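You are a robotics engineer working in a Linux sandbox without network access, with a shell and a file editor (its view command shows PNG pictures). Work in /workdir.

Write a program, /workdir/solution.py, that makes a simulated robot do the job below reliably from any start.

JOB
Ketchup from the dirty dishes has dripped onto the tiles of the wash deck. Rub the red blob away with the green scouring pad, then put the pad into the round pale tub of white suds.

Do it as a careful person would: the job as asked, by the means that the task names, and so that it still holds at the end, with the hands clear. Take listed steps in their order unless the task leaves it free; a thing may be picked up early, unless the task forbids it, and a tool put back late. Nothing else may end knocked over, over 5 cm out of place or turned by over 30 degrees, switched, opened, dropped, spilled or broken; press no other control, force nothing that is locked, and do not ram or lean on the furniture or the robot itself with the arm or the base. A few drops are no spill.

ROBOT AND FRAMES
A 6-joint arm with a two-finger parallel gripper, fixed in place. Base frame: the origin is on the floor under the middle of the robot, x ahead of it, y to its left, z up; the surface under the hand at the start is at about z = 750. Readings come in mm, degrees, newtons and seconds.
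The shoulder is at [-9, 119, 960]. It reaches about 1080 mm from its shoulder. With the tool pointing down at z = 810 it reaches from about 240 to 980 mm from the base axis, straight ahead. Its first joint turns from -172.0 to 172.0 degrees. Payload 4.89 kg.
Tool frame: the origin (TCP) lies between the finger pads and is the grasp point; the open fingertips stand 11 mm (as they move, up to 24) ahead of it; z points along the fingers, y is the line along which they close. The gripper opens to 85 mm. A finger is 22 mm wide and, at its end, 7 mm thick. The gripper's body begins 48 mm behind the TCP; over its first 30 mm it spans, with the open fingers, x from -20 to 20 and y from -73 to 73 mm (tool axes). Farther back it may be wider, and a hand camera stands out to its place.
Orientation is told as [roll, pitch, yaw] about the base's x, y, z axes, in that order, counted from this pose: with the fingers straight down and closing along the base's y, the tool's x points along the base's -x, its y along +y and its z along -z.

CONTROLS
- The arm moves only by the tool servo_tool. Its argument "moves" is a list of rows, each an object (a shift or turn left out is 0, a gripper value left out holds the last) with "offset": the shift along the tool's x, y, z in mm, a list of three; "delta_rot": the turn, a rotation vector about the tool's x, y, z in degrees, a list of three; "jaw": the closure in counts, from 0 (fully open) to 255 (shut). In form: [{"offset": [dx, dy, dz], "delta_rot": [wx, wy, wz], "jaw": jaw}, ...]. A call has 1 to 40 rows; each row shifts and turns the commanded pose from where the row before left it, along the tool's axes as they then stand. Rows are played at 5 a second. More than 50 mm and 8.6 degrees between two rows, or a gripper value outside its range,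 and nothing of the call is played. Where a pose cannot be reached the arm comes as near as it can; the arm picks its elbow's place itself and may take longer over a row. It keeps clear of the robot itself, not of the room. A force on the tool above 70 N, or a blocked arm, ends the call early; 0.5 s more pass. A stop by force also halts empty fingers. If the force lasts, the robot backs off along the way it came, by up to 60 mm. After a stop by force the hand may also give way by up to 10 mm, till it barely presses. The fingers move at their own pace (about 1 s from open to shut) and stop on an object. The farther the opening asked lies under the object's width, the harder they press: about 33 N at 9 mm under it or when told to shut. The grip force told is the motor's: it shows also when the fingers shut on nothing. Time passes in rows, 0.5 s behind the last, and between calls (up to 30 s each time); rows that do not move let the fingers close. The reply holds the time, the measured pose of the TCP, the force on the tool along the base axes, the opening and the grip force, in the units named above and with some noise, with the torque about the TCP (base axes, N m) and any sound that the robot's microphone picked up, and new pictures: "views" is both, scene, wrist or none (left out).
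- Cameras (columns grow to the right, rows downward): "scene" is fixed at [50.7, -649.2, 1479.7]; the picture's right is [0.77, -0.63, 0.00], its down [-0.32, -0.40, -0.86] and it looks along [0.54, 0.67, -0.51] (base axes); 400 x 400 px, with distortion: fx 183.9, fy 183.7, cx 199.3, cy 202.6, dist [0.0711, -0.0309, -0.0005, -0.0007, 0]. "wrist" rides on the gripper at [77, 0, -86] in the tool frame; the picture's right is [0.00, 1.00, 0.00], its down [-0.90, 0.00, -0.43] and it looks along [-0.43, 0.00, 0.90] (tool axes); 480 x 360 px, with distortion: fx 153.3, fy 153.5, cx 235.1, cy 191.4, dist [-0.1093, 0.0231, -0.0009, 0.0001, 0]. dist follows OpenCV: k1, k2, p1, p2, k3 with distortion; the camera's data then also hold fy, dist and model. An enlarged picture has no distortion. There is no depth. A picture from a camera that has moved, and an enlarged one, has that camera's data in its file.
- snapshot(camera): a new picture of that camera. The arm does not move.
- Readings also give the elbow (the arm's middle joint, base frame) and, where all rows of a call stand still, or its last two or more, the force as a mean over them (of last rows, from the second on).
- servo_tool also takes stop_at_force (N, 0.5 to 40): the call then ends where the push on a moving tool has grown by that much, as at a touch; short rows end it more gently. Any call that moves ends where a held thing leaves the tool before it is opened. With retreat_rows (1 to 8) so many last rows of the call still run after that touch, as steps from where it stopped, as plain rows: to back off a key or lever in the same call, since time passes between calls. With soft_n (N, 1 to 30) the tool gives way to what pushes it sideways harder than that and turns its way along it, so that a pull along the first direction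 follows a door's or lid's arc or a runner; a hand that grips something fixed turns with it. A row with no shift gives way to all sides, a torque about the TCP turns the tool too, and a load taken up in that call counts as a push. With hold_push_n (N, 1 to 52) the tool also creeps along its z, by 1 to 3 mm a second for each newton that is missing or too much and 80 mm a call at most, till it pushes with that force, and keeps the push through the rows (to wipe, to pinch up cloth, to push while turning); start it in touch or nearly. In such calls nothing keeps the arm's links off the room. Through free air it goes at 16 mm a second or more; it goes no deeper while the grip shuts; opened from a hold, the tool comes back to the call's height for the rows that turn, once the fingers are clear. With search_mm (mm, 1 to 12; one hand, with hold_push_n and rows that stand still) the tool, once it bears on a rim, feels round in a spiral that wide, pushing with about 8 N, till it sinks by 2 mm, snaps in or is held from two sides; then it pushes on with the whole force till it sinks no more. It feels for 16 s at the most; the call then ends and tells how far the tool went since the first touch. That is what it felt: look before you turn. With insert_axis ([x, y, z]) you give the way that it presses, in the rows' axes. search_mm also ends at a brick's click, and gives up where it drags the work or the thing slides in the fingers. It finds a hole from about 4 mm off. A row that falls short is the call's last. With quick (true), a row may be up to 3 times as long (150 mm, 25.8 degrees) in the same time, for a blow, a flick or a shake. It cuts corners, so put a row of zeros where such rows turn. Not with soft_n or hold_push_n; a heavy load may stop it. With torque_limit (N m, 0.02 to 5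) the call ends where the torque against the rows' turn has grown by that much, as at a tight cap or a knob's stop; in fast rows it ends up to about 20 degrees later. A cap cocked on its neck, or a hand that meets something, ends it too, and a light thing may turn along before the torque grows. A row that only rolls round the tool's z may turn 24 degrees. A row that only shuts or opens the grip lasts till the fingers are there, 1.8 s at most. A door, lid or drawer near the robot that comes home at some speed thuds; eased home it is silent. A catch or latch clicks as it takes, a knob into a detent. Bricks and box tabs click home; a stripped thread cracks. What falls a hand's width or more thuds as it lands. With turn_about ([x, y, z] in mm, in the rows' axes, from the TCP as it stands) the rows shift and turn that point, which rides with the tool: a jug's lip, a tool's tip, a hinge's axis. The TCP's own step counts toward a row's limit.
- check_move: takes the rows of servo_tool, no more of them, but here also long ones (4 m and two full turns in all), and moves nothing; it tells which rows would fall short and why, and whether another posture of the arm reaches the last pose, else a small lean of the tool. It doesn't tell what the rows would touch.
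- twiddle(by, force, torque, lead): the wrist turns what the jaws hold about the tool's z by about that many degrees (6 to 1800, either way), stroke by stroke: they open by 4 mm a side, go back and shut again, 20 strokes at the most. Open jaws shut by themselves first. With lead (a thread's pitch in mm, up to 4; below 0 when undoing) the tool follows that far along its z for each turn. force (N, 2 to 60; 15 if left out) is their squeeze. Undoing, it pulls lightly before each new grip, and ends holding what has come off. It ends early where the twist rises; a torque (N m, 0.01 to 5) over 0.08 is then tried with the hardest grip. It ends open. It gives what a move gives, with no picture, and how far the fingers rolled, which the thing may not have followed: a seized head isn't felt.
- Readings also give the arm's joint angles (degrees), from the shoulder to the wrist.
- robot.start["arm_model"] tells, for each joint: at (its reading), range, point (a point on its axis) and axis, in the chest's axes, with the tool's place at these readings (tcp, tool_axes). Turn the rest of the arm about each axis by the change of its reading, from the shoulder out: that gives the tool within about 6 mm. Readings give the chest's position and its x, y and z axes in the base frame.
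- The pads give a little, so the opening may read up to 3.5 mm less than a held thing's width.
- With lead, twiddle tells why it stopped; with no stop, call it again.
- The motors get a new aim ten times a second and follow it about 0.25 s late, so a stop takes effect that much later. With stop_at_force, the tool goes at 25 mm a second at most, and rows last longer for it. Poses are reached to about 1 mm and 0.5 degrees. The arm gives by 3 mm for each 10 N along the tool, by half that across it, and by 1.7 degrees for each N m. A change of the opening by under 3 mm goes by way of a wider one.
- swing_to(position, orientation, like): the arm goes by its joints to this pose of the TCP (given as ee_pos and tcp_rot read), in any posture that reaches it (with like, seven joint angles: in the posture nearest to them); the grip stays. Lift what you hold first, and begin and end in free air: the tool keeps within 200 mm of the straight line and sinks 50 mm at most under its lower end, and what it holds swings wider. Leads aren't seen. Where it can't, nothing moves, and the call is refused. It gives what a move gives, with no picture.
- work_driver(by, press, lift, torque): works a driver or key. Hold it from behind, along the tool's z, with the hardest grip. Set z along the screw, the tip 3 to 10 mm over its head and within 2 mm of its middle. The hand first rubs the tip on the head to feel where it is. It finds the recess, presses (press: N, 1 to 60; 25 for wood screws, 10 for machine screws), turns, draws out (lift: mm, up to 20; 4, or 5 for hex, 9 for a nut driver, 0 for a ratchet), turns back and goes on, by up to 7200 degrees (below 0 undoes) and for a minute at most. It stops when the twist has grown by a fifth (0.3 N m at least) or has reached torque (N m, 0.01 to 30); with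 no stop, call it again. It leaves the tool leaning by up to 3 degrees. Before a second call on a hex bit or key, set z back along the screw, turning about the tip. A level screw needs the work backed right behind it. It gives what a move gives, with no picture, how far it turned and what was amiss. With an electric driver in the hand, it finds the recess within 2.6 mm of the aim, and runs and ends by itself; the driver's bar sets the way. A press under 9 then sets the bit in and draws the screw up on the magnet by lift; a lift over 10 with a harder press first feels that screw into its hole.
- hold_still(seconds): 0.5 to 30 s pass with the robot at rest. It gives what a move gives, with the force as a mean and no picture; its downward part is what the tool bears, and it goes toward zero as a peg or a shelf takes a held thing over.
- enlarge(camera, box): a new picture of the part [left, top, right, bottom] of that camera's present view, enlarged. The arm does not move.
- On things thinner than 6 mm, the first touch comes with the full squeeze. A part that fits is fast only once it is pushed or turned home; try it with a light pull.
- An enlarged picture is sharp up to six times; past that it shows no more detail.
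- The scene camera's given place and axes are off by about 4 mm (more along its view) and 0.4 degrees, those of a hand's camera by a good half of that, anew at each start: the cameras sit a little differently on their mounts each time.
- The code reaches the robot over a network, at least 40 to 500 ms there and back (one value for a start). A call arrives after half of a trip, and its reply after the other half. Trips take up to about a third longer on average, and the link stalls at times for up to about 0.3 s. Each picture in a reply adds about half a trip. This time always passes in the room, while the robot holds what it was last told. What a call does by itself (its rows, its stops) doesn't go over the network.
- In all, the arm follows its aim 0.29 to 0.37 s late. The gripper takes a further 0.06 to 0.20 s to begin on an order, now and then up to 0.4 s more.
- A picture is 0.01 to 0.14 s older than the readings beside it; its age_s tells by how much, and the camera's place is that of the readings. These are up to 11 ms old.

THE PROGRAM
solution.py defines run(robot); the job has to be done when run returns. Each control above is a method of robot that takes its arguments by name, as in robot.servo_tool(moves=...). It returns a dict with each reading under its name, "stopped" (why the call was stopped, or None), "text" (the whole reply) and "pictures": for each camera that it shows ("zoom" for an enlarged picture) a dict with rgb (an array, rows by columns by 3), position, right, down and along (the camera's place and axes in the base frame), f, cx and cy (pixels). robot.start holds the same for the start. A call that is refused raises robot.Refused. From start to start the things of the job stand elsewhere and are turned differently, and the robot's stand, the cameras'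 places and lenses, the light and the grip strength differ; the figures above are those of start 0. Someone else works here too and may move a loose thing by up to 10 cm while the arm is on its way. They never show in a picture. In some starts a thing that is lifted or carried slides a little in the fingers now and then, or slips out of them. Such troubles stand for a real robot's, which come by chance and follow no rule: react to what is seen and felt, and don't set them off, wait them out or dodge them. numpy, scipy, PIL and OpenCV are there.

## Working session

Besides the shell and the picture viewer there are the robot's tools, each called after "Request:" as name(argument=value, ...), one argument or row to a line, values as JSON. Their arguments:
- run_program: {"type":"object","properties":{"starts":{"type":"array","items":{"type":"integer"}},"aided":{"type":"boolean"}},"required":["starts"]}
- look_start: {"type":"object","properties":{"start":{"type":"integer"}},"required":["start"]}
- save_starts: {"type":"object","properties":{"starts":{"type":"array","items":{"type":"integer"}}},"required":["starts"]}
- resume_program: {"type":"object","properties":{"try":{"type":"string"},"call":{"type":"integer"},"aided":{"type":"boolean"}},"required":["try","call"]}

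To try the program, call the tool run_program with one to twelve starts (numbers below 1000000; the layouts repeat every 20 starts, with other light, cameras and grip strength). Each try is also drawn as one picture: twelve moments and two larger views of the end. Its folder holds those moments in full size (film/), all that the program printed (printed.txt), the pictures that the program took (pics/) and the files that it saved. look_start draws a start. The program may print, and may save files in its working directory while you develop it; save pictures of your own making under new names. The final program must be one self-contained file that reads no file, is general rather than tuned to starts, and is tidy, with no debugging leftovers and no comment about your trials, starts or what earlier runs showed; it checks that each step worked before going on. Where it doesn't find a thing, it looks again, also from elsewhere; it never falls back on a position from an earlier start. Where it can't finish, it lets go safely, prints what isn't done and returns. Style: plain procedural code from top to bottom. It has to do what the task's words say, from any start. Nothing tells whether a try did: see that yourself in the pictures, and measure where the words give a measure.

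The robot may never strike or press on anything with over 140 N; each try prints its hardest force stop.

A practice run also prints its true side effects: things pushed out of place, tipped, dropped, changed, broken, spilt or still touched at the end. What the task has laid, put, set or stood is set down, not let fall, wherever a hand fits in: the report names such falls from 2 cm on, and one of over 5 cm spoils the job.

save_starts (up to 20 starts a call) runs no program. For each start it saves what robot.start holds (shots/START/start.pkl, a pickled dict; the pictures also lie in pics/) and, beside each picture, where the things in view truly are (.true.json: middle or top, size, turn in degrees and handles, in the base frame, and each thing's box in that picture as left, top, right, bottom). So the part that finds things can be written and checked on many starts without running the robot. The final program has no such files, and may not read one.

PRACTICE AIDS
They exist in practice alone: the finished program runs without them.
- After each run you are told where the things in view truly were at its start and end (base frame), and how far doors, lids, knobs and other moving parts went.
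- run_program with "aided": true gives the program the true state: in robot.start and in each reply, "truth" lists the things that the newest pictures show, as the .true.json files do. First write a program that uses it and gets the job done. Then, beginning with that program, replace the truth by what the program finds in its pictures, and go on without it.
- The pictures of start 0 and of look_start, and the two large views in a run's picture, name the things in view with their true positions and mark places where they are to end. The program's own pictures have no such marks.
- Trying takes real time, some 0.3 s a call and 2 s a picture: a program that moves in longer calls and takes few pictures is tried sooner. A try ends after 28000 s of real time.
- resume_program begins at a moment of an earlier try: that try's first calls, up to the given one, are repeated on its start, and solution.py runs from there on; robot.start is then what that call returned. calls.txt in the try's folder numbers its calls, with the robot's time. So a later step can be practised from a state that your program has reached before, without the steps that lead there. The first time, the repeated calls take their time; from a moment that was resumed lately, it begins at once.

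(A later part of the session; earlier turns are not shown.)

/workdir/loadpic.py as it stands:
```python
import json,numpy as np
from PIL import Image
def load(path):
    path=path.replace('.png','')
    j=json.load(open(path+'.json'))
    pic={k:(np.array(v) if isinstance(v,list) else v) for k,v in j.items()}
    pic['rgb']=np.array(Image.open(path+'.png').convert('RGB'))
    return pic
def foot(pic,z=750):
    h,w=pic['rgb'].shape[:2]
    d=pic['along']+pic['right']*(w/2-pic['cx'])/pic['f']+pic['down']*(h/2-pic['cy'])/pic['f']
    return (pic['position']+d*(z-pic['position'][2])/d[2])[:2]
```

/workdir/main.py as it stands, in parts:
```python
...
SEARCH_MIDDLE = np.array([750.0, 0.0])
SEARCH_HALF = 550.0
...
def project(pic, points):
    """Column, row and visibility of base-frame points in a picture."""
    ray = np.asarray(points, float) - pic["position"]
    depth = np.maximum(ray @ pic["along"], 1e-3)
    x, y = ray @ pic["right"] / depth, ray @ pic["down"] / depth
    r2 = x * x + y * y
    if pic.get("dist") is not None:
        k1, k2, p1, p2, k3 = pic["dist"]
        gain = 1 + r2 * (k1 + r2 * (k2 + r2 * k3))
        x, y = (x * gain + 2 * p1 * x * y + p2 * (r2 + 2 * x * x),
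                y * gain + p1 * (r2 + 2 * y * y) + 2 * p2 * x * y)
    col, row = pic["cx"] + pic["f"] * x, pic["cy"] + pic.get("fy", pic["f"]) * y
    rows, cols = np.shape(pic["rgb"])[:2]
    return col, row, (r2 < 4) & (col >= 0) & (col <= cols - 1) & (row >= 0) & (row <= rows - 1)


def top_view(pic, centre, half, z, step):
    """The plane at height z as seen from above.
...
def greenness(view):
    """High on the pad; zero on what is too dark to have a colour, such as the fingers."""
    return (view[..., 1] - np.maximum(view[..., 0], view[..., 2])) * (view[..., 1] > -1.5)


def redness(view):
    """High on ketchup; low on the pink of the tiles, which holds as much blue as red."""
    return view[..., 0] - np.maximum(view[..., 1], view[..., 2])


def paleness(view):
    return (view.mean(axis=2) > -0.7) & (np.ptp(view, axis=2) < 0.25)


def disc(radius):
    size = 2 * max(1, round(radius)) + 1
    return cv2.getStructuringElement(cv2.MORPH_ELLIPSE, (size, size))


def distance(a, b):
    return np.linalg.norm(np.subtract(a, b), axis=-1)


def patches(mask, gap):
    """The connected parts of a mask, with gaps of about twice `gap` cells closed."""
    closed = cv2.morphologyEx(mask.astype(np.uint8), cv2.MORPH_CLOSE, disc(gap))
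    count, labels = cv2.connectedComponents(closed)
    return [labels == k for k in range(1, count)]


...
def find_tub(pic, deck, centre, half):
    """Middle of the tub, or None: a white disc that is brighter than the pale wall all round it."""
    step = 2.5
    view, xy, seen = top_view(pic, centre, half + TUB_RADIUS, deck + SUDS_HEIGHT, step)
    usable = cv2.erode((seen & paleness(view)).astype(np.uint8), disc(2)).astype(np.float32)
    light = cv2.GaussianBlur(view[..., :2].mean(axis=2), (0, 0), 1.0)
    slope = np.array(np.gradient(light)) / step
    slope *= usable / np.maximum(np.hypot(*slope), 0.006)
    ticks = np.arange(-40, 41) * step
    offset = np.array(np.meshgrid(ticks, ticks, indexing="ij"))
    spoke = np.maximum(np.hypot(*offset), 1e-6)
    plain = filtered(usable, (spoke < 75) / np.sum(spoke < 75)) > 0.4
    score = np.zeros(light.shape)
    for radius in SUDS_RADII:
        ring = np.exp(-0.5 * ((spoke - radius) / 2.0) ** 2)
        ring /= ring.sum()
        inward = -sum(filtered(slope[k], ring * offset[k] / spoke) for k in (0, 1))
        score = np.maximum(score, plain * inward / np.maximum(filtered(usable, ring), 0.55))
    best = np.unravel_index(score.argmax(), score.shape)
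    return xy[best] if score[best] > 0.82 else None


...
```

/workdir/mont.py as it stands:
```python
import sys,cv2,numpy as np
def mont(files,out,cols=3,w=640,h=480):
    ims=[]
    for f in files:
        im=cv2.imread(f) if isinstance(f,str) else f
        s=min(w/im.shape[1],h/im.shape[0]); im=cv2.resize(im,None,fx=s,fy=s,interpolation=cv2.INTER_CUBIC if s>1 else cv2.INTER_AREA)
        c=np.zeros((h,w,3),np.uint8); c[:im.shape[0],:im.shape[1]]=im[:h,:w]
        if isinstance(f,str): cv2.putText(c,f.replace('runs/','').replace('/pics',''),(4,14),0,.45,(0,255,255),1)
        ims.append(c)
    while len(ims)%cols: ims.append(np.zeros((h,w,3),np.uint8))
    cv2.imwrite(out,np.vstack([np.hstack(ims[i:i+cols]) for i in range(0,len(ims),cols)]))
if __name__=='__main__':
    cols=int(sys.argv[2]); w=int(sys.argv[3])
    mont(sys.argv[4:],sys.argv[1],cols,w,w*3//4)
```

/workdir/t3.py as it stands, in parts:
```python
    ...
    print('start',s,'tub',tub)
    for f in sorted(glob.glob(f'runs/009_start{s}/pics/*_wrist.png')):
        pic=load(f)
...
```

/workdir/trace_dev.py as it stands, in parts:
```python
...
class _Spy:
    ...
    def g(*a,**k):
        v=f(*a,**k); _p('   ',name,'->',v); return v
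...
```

```bash
cd /workdir; grep -H FINALRED runs/016_*/trace.txt; for s in 2 4 9 8 5 7; do echo "--- $s"; grep -A16 FAULT runs/016_start$s/trace.txt | grep -v "find_tub\|CHECK" | sed 's/pick_up_pad\/straddle_pad\///' | cut -c1-175; done; python3 mont.py v/m.png 4 400 $(for d in runs/016_start*; do ls $d/pics/*zoom.png | tail -1; done)
```

```text
runs/016_start0/trace.txt:FINALRED 0.093 [-66.4  62.2]
runs/016_start1/trace.txt:FINALRED 0.109 [-133.1  -79.5]
runs/016_start10/trace.txt:FINALRED 0.092 [-158.1   77.1]
runs/016_start13/trace.txt:FINALRED 0.093 [-158.8   77.4]
runs/016_start2/trace.txt:FINALRED 0.099 [-87.4 -27.8]
runs/016_start3/trace.txt:FINALRED 0.093 [-155.3   76.2]
runs/016_start4/trace.txt:FINALRED 0.096 [-87.3 -26.6]
runs/016_start5/trace.txt:FINALRED 0.095 [-155.2   75.6]
runs/016_start6/trace.txt:FINALRED 0.098 [-66.8  62.8]
runs/016_start7/trace.txt:FINALRED 0.094 [-87.3 -28.1]
runs/016_start8/trace.txt:FINALRED 0.096 [-86.7 -27.4]
runs/016_start9/trace.txt:FINALRED 0.111 [-133.6  -79.7]
--- 2
======== FAULT in hover_over_tub
76 lay_pad_in_tub/g/f 166.2 [752.8, -9.5, 871.5] [-0.2, -0.1, -17.5] F [0.28, -0.71, -0.12] w 18.1 8.7    PAD[751.0, -10.0, 863.0]
77 lay_pad_in_tub/g/f/_drop 170.2 [752.8, -9.6, 871.6] [-0.2, -0.1, -17.5] F [0.0, -0.04, -0.02] w 16.4 0.0    PAD[777.0, -5.0, 761.0]
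79 lay_pad_in_tub/g/hover_over_tub 173.2 [818.6, -130.0, 871.0] [-0.2, -0.1, -17.5] F [0.1, -0.1, 0.01] w 16.4 0.0    PAD[777.0, -5.0, 761.0]
80 lay_pad_in_tub/let_go/move_fingers 177.4 [818.6, -130.0, 871.0] [-0.2, -0.1, -17.5] F [0.02, -0.02, -0.03] w 85.2 0.0    PAD[777.0, -5.0, 761.0]
82 search 180.7 [790.8, 40.2, 1085.3] [0.3, -7.9, -0.2] F [-0.22, 0.72, 0.21] w 85.2 0.1    PAD[777.0, -5.0, 761.0]
    pad_lies_in_tub -> False
85 locate_pad/search 184.1 [790.9, 40.1, 1085.3] [0.3, -7.9, -0.2] F [0.09, 0.14, 0.19] w 85.2 0.1    PAD[777.0, -5.0, 761.0]
    find_pad -> {'xy': array([775.1,  -7.1]), 'yaw': np.float64(-0.7187459525603473)}
88 locate_pad 187.9 [755.6, -6.8, 870.8] [0.1, -0.2, -0.6] F [0.01, -0.38, -0.21] w 85.2 0.1    PAD[777.0, -5.0, 761.0]
    find_pad -> {'xy': array([777.1,  -6.3]), 'yaw': np.float64(-0.9008631648721419)}
91 drag_into_the_open/move_fingers 191.6 [755.6, -6.7, 870.9] [0.1, -0.2, -0.6] F [-0.01, -0.06, -0.2] w 30.3 0.1    PAD[777.0, -5.0, 761.0]
93 drag_into_the_open 195.6 [777.1, -5.9, 869.7] [-0.1, -0.1, -72.0] F [-0.04, -0.14, 0.28] w 30.7 0.0    PAD[777.0, -5.0, 761.0]
94 drag_into_the_open 199.6 [778.3, -6.1, 807.6] [-0.1, -0.1, -72.0] F [0.26, 0.4, 0.11] w 30.4 0.0    PAD[777.0, -5.0, 761.0]
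95 drag_into_the_open 202.2 [778.2, -6.4, 791.4] [-0.1, -0.2, -72.0] F [-0.15, 0.23, 2.68] w 30.6 0.1    PAD[778.0, -5.0, 760.0]
--- 4
======== FAULT in hover_over_tub
74 lay_pad_in_tub/g/f 181.0 [748.3, -64.4, 867.8] [0.2, 0.0, -15.8] F [0.38, -0.62, -0.12] w 18.3 7.8    PAD[746.0, -64.0, 860.0]
75 lay_pad_in_tub/g/f/_drop 185.4 [748.3, -64.3, 867.8] [0.2, 0.0, -15.8] F [-0.02, -0.01, 0.03] w 16.9 0.0    PAD[754.0, -22.0, 764.0]
77 lay_pad_in_tub/g/hover_over_tub 188.6 [792.5, -168.3, 868.7] [0.2, 0.0, -15.8] F [0.18, -0.42, -0.14] w 16.9 0.1    PAD[754.0, -22.0, 764.0]
78 lay_pad_in_tub/let_go/move_fingers 192.9 [792.5, -168.2, 868.8] [0.2, 0.0, -15.8] F [-0.03, 0.06, -0.13] w 85.3 0.0    PAD[754.0, -22.0, 764.0]
80 search 196.6 [790.6, 39.8, 1083.5] [0.6, -7.7, -0.2] F [-0.21, 0.47, 0.25] w 85.3 0.0    PAD[754.0, -22.0, 764.0]
    pad_lies_in_tub -> False
83 locate_pad/search 200.9 [790.7, 39.7, 1083.4] [0.6, -7.7, -0.2] F [0.15, 0.09, -0.08] w 85.3 0.2    PAD[754.0, -22.0, 764.0]
    find_pad -> {'xy': array([754.2, -22.3]), 'yaw': np.float64(10.071534488381989)}
86 locate_pad 205.4 [735.6, -21.4, 868.8] [0.1, -0.2, 10.0] F [0.15, -0.4, -0.73] w 85.0 0.0    PAD[754.0, -22.0, 764.0]
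    find_pad -> {'xy': array([756.9, -21.7]), 'yaw': np.float64(15.087611037794812)}
89 drag_into_the_open/move_fingers 209.9 [735.6, -21.4, 868.9] [0.1, -0.3, 10.0] F [-0.16, -0.13, 0.12] w 30.0 0.1    PAD[754.0, -22.0, 764.0]
91 drag_into_the_open 214.8 [757.6, -21.4, 869.6] [0.1, 0.0, -76.6] F [0.32, -0.06, 0.05] w 30.0 0.2    PAD[754.0, -22.0, 764.0]
92 drag_into_the_open 219.0 [757.3, -21.1, 806.4] [0.1, 0.0, -76.6] F [0.16, -0.14, -0.04] w 30.0 0.0    PAD[754.0, -22.0, 764.0]
93 drag_into_the_open 222.0 [758.4, -21.3, 791.3] [0.1, 0.0, -76.6] F [0.12, 0.13, 4.12] w 30.0 0.1    PAD[754.0, -21.0, 760.0]
--- 9
======== FAULT in hover_over_tub
76 lay_pad_in_tub/g/f 170.8 [834.7, 10.9, 868.0] [0.1, 0.0, -17.4] F [0.28, -0.36, 0.18] w 19.2 7.2    PAD[835.0, 10.0, 859.0]
77 lay_pad_in_tub/g/f/_drop 174.9 [834.7, 11.0, 867.9] [0.1, 0.0, -17.4] F [0.1, 0.04, 0.02] w 17.4 0.1    PAD[791.0, 75.0, 764.0]
79 lay_pad_in_tub/g/hover_over_tub 177.8 [913.6, -57.4, 869.5] [0.1, 0.0, -17.4] F [0.0, -0.31, 0.3] w 17.4 0.1    PAD[791.0, 75.0, 764.0]
80 lay_pad_in_tub/let_go/move_fingers 181.9 [913.6, -57.3, 869.6] [0.1, 0.0, -17.4] F [0.0, -0.17, 0.02] w 85.1 0.1    PAD[791.0, 75.0, 764.0]
82 search 185.1 [790.5, 38.5, 1083.9] [0.3, -7.8, -0.1] F [-0.38, 0.17, 0.33] w 85.1 0.1    PAD[791.0, 75.0, 764.0]
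    pad_lies_in_tub -> False
85 locate_pad/search 188.7 [790.5, 38.5, 1084.0] [0.3, -7.7, -0.1] F [0.44, 0.47, 0.23] w 85.1 0.1    PAD[791.0, 75.0, 764.0]
    find_pad -> {'xy': array([790.1,  74.8]), 'yaw': np.float64(72.7257276709871)}
88 locate_pad 193.4 [773.4, 73.3, 870.3] [0.2, -0.1, 72.8] F [-0.02, 0.09, -0.47] w 85.1 0.1    PAD[791.0, 75.0, 764.0]
    find_pad -> {'xy': array([791.2,  76.8]), 'yaw': np.float64(74.5135162125782)}
91 drag_into_the_open/move_fingers 197.2 [773.4, 73.3, 870.3] [0.2, -0.1, 72.7] F [0.19, 0.03, -0.03] w 30.0 0.0    PAD[791.0, 75.0, 764.0]
93 drag_into_the_open 202.6 [791.9, 76.0, 868.7] [0.0, 0.0, -48.2] F [0.19, -0.04, -0.31] w 30.0 0.1    PAD[791.0, 75.0, 764.0]
94 drag_into_the_open 206.6 [792.4, 77.2, 807.0] [0.0, 0.0, -48.2] F [-0.05, 0.23, -0.06] w 30.0 0.0    PAD[791.0, 75.0, 764.0]
95 drag_into_the_open 209.2 [792.6, 77.2, 792.1] [0.1, 0.0, -48.2] F [-0.4, 0.32, 2.47] w 30.2 0.1    PAD[791.0, 75.0, 761.0]
--- 8
======== FAULT in hover_over_tub
77 lay_pad_in_tub/g/f 161.5 [728.4, -55.1, 870.4] [0.1, 0.2, -50.6] F [0.02, -0.86, 0.24] w 18.8 7.9    PAD[728.0, -56.0, 862.0]
78 lay_pad_in_tub/g/f/_drop 165.4 [728.4, -55.0, 870.4] [0.1, 0.1, -50.5] F [-0.02, 0.0, 0.13] w 17.2 0.1    PAD[740.0, -132.0, 798.0]
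80 lay_pad_in_tub/g/hover_over_tub 167.8 [750.7, -140.1, 869.2] [0.1, 0.1, -50.5] F [0.16, -0.37, 0.11] w 17.2 0.1    PAD[740.0, -132.0, 798.0]
81 lay_pad_in_tub/let_go/move_fingers 171.6 [750.7, -139.9, 869.2] [0.1, 0.1, -50.5] F [0.23, 0.08, 0.08] w 85.1 0.0    PAD[740.0, -132.0, 797.0]
83 search 174.8 [790.0, 40.3, 1085.2] [0.2, -7.9, 0.2] F [-0.18, 0.34, 0.35] w 85.1 0.0    PAD[740.0, -132.0, 797.0]
    pad_lies_in_tub -> True
FINALRED 0.096 [-86.7 -27.4]
--- 5
======== FAULT in lay_pad_on
26 g/f/go_vertically 35.2 [904.4, 204.0, 807.1] [0.1, -0.1, -17.7] F [-0.07, 0.1, -0.35] w 19.5 7.9    PAD[905.0, 203.0, 799.0]
28 g/f 37.8 [738.9, 119.5, 808.0] [0.0, -0.1, -17.7] F [-0.65, -0.25, 0.17] w 19.5 7.3    PAD[740.0, 118.0, 800.0]
29 g/f/_drop 41.6 [739.0, 119.6, 807.9] [0.1, -0.1, -17.7] F [-0.14, 0.06, -0.02] w 16.4 0.1    PAD[746.0, 113.0, 761.0]
31 g/lay_pad_on 44.6 [701.5, 99.6, 805.8] [0.1, -0.1, -17.7] F [-0.27, 0.08, 0.15] w 16.4 0.1    PAD[746.0, 113.0, 761.0]
32 g/lay_pad_on/set_down/let_go/move_fingers 48.1 [701.5, 99.6, 805.8] [0.1, -0.1, -17.7] F [-0.1, -0.11, -0.04] w 85.0 0.1    PAD[746.0, 113.0, 761.0]
34 g/lay_pad_on/set_down/let_go/go_vertically 50.5 [700.3, 99.3, 871.2] [0.1, -0.1, -17.7] F [0.02, 0.4, -0.07] w 85.0 0.0    PAD[746.0, 113.0, 761.0]
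36 locate_pad 52.0 [681.3, 95.3, 870.5] [0.1, -0.1, -17.7] F [-0.03, -0.3, -0.2] w 85.0 0.1    PAD[746.0, 113.0, 761.0]
    find_pad -> {'xy': array([745.4, 112.3]), 'yaw': np.float64(-24.268753011713777)}
39 locate_pad 54.4 [724.4, 108.0, 870.4] [-0.1, 0.1, -24.5] F [0.45, 0.06, 0.19] w 85.0 0.0    PAD[746.0, 113.0, 761.0]
    find_pad -> {'xy': array([745.6, 112.4]), 'yaw': np.float64(-26.693271754070995)}
43 pick_up_pad/straddle_pad 56.6 [745.3, 111.9, 869.8] [-0.1, 0.0, -26.5] F [0.3, 0.14, 0.36] w 85.0 0.0    PAD[746.0, 113.0, 761.0]
45 go_vertically 60.5 [744.0, 112.8, 805.6] [-0.1, 0.0, -26.5] F [0.22, -0.21, 0.25] w 85.0 0.0    PAD[746.0, 113.0, 761.0]
    find_pad -> {'xy': array([746. , 112.3]), 'yaw': np.float64(-27.17063493684889)}
46 pick_up_pad/straddle_pad 62.0 [745.1, 112.7, 805.9] [-0.1, 0.0, -26.5] F [0.23, 0.26, 0.1] w 85.0 0.1    PAD[746.0, 113.0, 761.0]
--- 7
======== FAULT in lay_pad_on
26 g/f/go_vertically 39.4 [904.0, 255.7, 869.7] [0.0, 0.0, -18.6] F [-0.07, -0.12, 0.06] w 19.8 7.4    PAD[904.0, 255.0, 862.0]
28 g/f 42.2 [717.2, 158.4, 868.5] [-0.1, 0.0, -18.6] F [-0.75, -0.26, -0.05] w 19.8 7.8    PAD[717.0, 157.0, 861.0]
29 g/f/_drop 46.1 [717.3, 158.4, 868.5] [0.0, 0.0, -18.6] F [0.09, -0.06, 0.01] w 16.7 0.1    PAD[740.0, 153.0, 761.0]
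31 g/lay_pad_on 50.3 [698.9, 149.8, 806.4] [0.0, 0.0, -18.6] F [0.04, -0.21, -0.09] w 16.7 0.2    PAD[740.0, 153.0, 761.0]
32 g/lay_pad_on/set_down/let_go/move_fingers 54.0 [698.9, 149.9, 806.5] [0.0, 0.0, -18.6] F [-0.11, -0.06, -0.02] w 85.3 0.0    PAD[740.0, 153.0, 761.0]
34 g/lay_pad_on/set_down/let_go/go_vertically 56.6 [699.0, 150.0, 868.9] [0.0, 0.0, -18.6] F [-0.35, -0.18, 0.13] w 85.3 0.1    PAD[740.0, 153.0, 761.0]
36 locate_pad 58.3 [679.9, 145.4, 869.8] [0.0, 0.0, -18.6] F [-0.28, -0.02, 0.1] w 85.3 0.0    PAD[740.0, 153.0, 761.0]
    find_pad -> {'xy': array([739.7, 152.8]), 'yaw': np.float64(-23.546457374059752)}
39 locate_pad 61.0 [720.0, 148.9, 870.1] [-0.1, 0.0, -23.6] F [0.26, 0.16, 0.24] w 85.3 0.1    PAD[740.0, 153.0, 761.0]
    find_pad -> {'xy': array([739.6, 152.7]), 'yaw': np.float64(-24.821849980714205)}
43 pick_up_pad/straddle_pad 63.6 [739.8, 152.3, 869.7] [-0.1, 0.0, -24.6] F [0.22, 0.0, -0.31] w 85.3 0.1    PAD[740.0, 153.0, 761.0]
45 go_vertically 67.7 [739.1, 152.7, 806.9] [-0.1, 0.0, -24.6] F [-0.03, -0.06, -0.34] w 85.3 0.0    PAD[740.0, 153.0, 761.0]
    find_pad -> {'xy': array([740.3, 152.4]), 'yaw': np.float64(-26.6779345380819)}
46 pick_up_pad/straddle_pad 69.3 [740.3, 152.6, 806.7] [-0.1, 0.0, -24.6] F [-0.35, 0.1, 0.21] w 85.3 0.1    PAD[740.0, 153.0, 761.0]
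```

View /workdir/v/m.png

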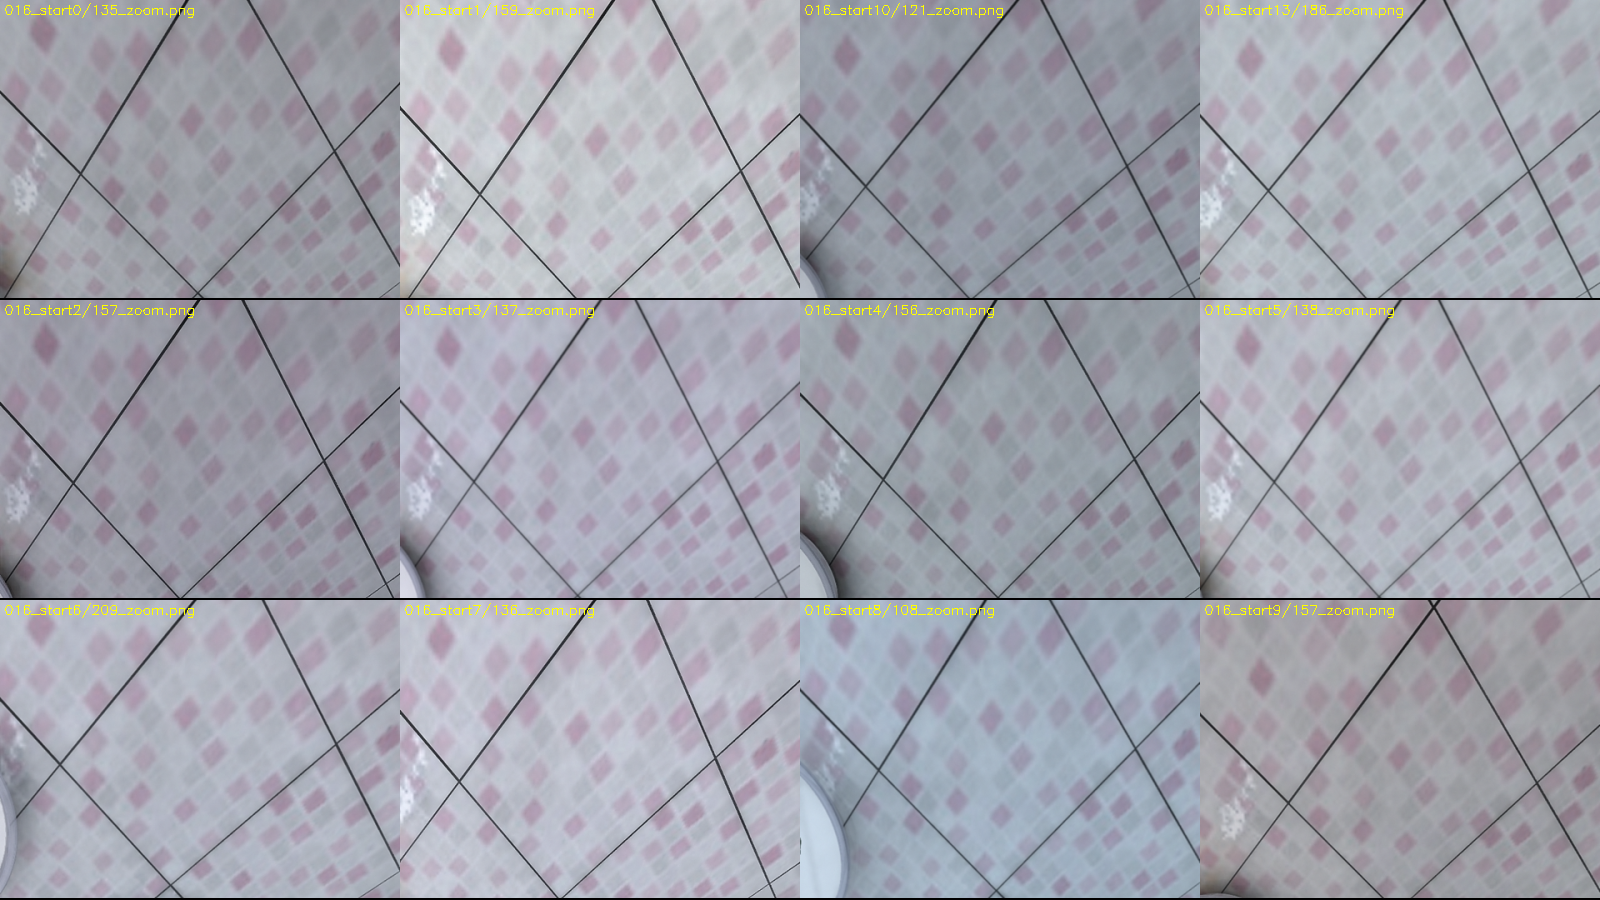

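```bash
cd /workdir && cat > margins.py <<'EOF'
import glob,re,sys,numpy as np,cv2
from loadpic import *
src=open('main.py').read().replace("    return xy[best] if score[best] > 0.82 else None","    return xy[best],score[best],score[distance(xy,xy[best])>30].max()")
M={}; exec(src,M); globals().update({k:v for k,v in M.items() if not k.startswith('__')})
from multiprocessing import Pool
def one(d):
    fs=sorted(glob.glob(d+'/pics/*_wrist.png'))
    pic=load(fs[1]); out=d[5:]
    t,s,s2=find_tub(pic,750,SEARCH_MIDDLE,SEARCH_HALF); out+=f' tub {s:.2f}/{s2:.2f}'
    hov=[load(f) for f in fs]; hov=[p for p in hov if abs(p['position'][2]-956)<6 and distance(p['position'][:2],t)<95]
    out+=' hover '+','.join(f'{find_tub(p,750,t,150)[1]:.2f}' for p in hov[-1:])
    view,xy,seen=top_view(pic,SEARCH_MIDDLE,SEARCH_HALF,751,2.); red=redness(view)
    def ring(patch,view,seen,step):
        inner = cv2.dilate(patch.astype(np.uint8), disc(5 / step)) > 0
        outer = cv2.dilate(patch.astype(np.uint8), disc(16 / step)) > 0
        return paleness(view)[outer & ~inner & seen].mean()
    out+=' red:'
    for p in patches(seen&(red>.13),2):
        if p.sum()*4>100 and red[p].max()>.2 and ring(p,view,seen,2.)>.2: out+=f' [{xy[p].mean(0).round()} a{p.sum()*4} m{red[p].max():.2f} r{ring(p,view,seen,2.):.2f}]'
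    view,xy,seen=top_view(pic,SEARCH_MIDDLE,SEARCH_HALF,762,2.5); g=greenness(view); out+=' green:'
    for p in patches(seen&(g>.07),1.6):
        if 700<p.sum()*6.25<9000 and ring(p,view,seen,2.5)>.2: out+=f' [{xy[p].mean(0).round()} a{p.sum()*6.25:.0f} g{np.percentile(g[p],80):.2f} br{np.median(view[p,2]-view[p,0]):.2f} r{ring(p,view,seen,2.5):.2f}]'
    return out
if __name__=='__main__':
    ds=sorted(sum([glob.glob(f'runs/{a}_start*') for a in sys.argv[1:]],[]))
    for o in Pool(4).map(one,ds): print(o)
EOF
python3 margins.py 012 013 016
```

```text
012_start100 tub 0.98/0.67 hover 0.96 red: [[700.  43.] a956 m1.05 r1.00] green: [[903. 147.] a4119 g0.29 br0.04 r1.00]
012_start101 tub 0.99/0.63 hover 0.97 red: [[699.  96.] a920 m0.71 r1.00] green: [[900. 199.] a4062 g0.29 br0.03 r1.00]
012_start103 tub 0.99/0.69 hover 0.94 red: [[697. 101.] a956 m0.68 r1.00] green: [[901. 207.] a4088 g0.28 br0.04 r1.00]
012_start107 tub 0.99/0.71 hover 0.96 red: [[701. 145.] a968 m1.14 r1.00] green: [[904. 249.] a4088 g0.27 br0.04 r1.00] [[977. 533.] a5325 g0.33 br0.38 r0.97]
013_start102 tub 0.95/0.65 hover 0.97 red: [[703.  96.] a900 m0.70 r1.00] green: [[904. 200.] a3931 g0.29 br0.05 r1.00]
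013_start104 tub 0.99/0.68 hover 0.95 red: [[694.  49.] a968 m1.02 r1.00] green: [[898. 156.] a4250 g0.29 br0.04 r1.00]
013_start105 tub 0.99/0.65 hover 0.97 red: [[698.  98.] a912 m0.82 r1.00] green: [[901. 203.] a4150 g0.30 br0.04 r1.00]
013_start106 tub 0.99/0.76 hover 0.97 red: [[748. 148.] a972 m1.15 r1.00] green: [[951. 253.] a4156 g0.26 br0.04 r1.00] [[1017.  535.] a4225 g0.33 br0.34 r0.96]
013_start108 tub 0.99/0.70 hover 0.97 red: [[701.  50.] a988 m0.98 r1.00] green: [[904. 156.] a4050 g0.27 br0.03 r1.00]
013_start109 tub 0.99/0.71 hover 0.96 red: [[751.  99.] a924 m0.71 r1.00] green: [[952. 204.] a3931 g0.27 br0.05 r1.00]
013_start110 tub 0.99/0.74 hover 0.96 red: [[746. 150.] a976 m1.22 r1.00] green: [[950. 256.] a4144 g0.28 br0.05 r1.00] [[1014.  537.] a3306 g0.33 br0.34 r0.99]
013_start111 tub 1.00/0.82 hover 0.97 red: [[750.  97.] a920 m0.59 r1.00] green: [[951. 201.] a3812 g0.25 br0.04 r1.00]
013_start112 tub 0.99/0.64 hover 0.97 red: [[702.  45.] a948 m1.06 r1.00] green: [[906. 150.] a4025 g0.28 br0.05 r1.00]
013_start113 tub 0.99/0.75 hover 0.97 red: [[744. 150.] a960 m1.22 r1.00] green: [[946. 255.] a3975 g0.26 br0.03 r1.00] [[1013.  535.] a4194 g0.33 br0.33 r0.97]
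013_start114 tub 0.99/0.67 hover 0.96 red: [[700.  49.] a944 m1.00 r1.00] green: [[902. 155.] a3925 g0.28 br0.04 r1.00]
013_start115 tub 0.99/0.64 hover 0.96 red: [[697.  98.] a952 m0.76 r1.00] green: [[900. 203.] a4169 g0.29 br0.03 r1.00]
016_start0 tub 0.98/0.66 hover 0.97 red: [[694.  47.] a952 m1.10 r1.00] green: [[896. 151.] a4094 g0.29 br0.03 r1.00]
016_start1 tub 0.97/0.63 hover 0.92 red: [[702.  98.] a928 m0.84 r1.00] green: [[904. 202.] a4206 g0.30 br0.04 r1.00]
016_start10 tub 0.99/0.76 hover 0.95 red: [[750. 147.] a952 m1.18 r1.00] green: [[952. 251.] a4112 g0.27 br0.04 r1.00] [[1020.  534.] a4544 g0.33 br0.36 r0.97]
016_start13 tub 1.00/0.74 hover 0.95 red: [[748. 151.] a984 m1.24 r1.00] green: [[955. 257.] a4294 g0.27 br0.05 r1.00] [[1018.  538.] a2900 g0.32 br0.33 r0.99]
016_start2 tub 0.99/0.64 hover 0.95 red: [[698.  98.] a928 m0.93 r1.00] green: [[902. 203.] a4188 g0.30 br0.04 r1.00]
016_start3 tub 1.00/0.74 hover 0.98 red: [[702.  97.] a904 m0.58 r1.00] green: [[900. 199.] a3738 g0.27 br0.04 r1.00]
016_start4 tub 0.99/0.66 hover 0.95 red: [[700.  49.] a972 m1.11 r1.00] green: [[905. 154.] a4238 g0.30 br0.04 r1.00]
016_start5 tub 0.99/0.70 hover 0.95 red: [[702.  99.] a924 m0.63 r1.00] green: [[904. 204.] a4006 g0.28 br0.03 r1.00]
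016_start6 tub 0.98/0.74 hover 0.97 red: [[751. 149.] a964 m1.25 r1.00] green: [[955. 254.] a4181 g0.28 br0.04 r1.00] [[1023.  536.] a3819 g0.33 br0.35 r0.99]
016_start7 tub 0.99/0.66 hover 0.97 red: [[699. 148.] a932 m1.24 r1.00] green: [[902. 253.] a4144 g0.29 br0.06 r1.00] [[967. 534.] a4144 g0.33 br0.40 r0.95]
016_start8 tub 0.99/0.67 hover 0.96 red: [[702.  48.] a964 m1.04 r1.00] green: [[905. 153.] a4031 g0.29 br0.03 r1.00]
016_start9 tub 0.99/0.68 hover 0.97 red: [[751.  98.] a960 m0.73 r1.00] green: [[953. 202.] a4169 g0.28 br0.04 r1.00]
```

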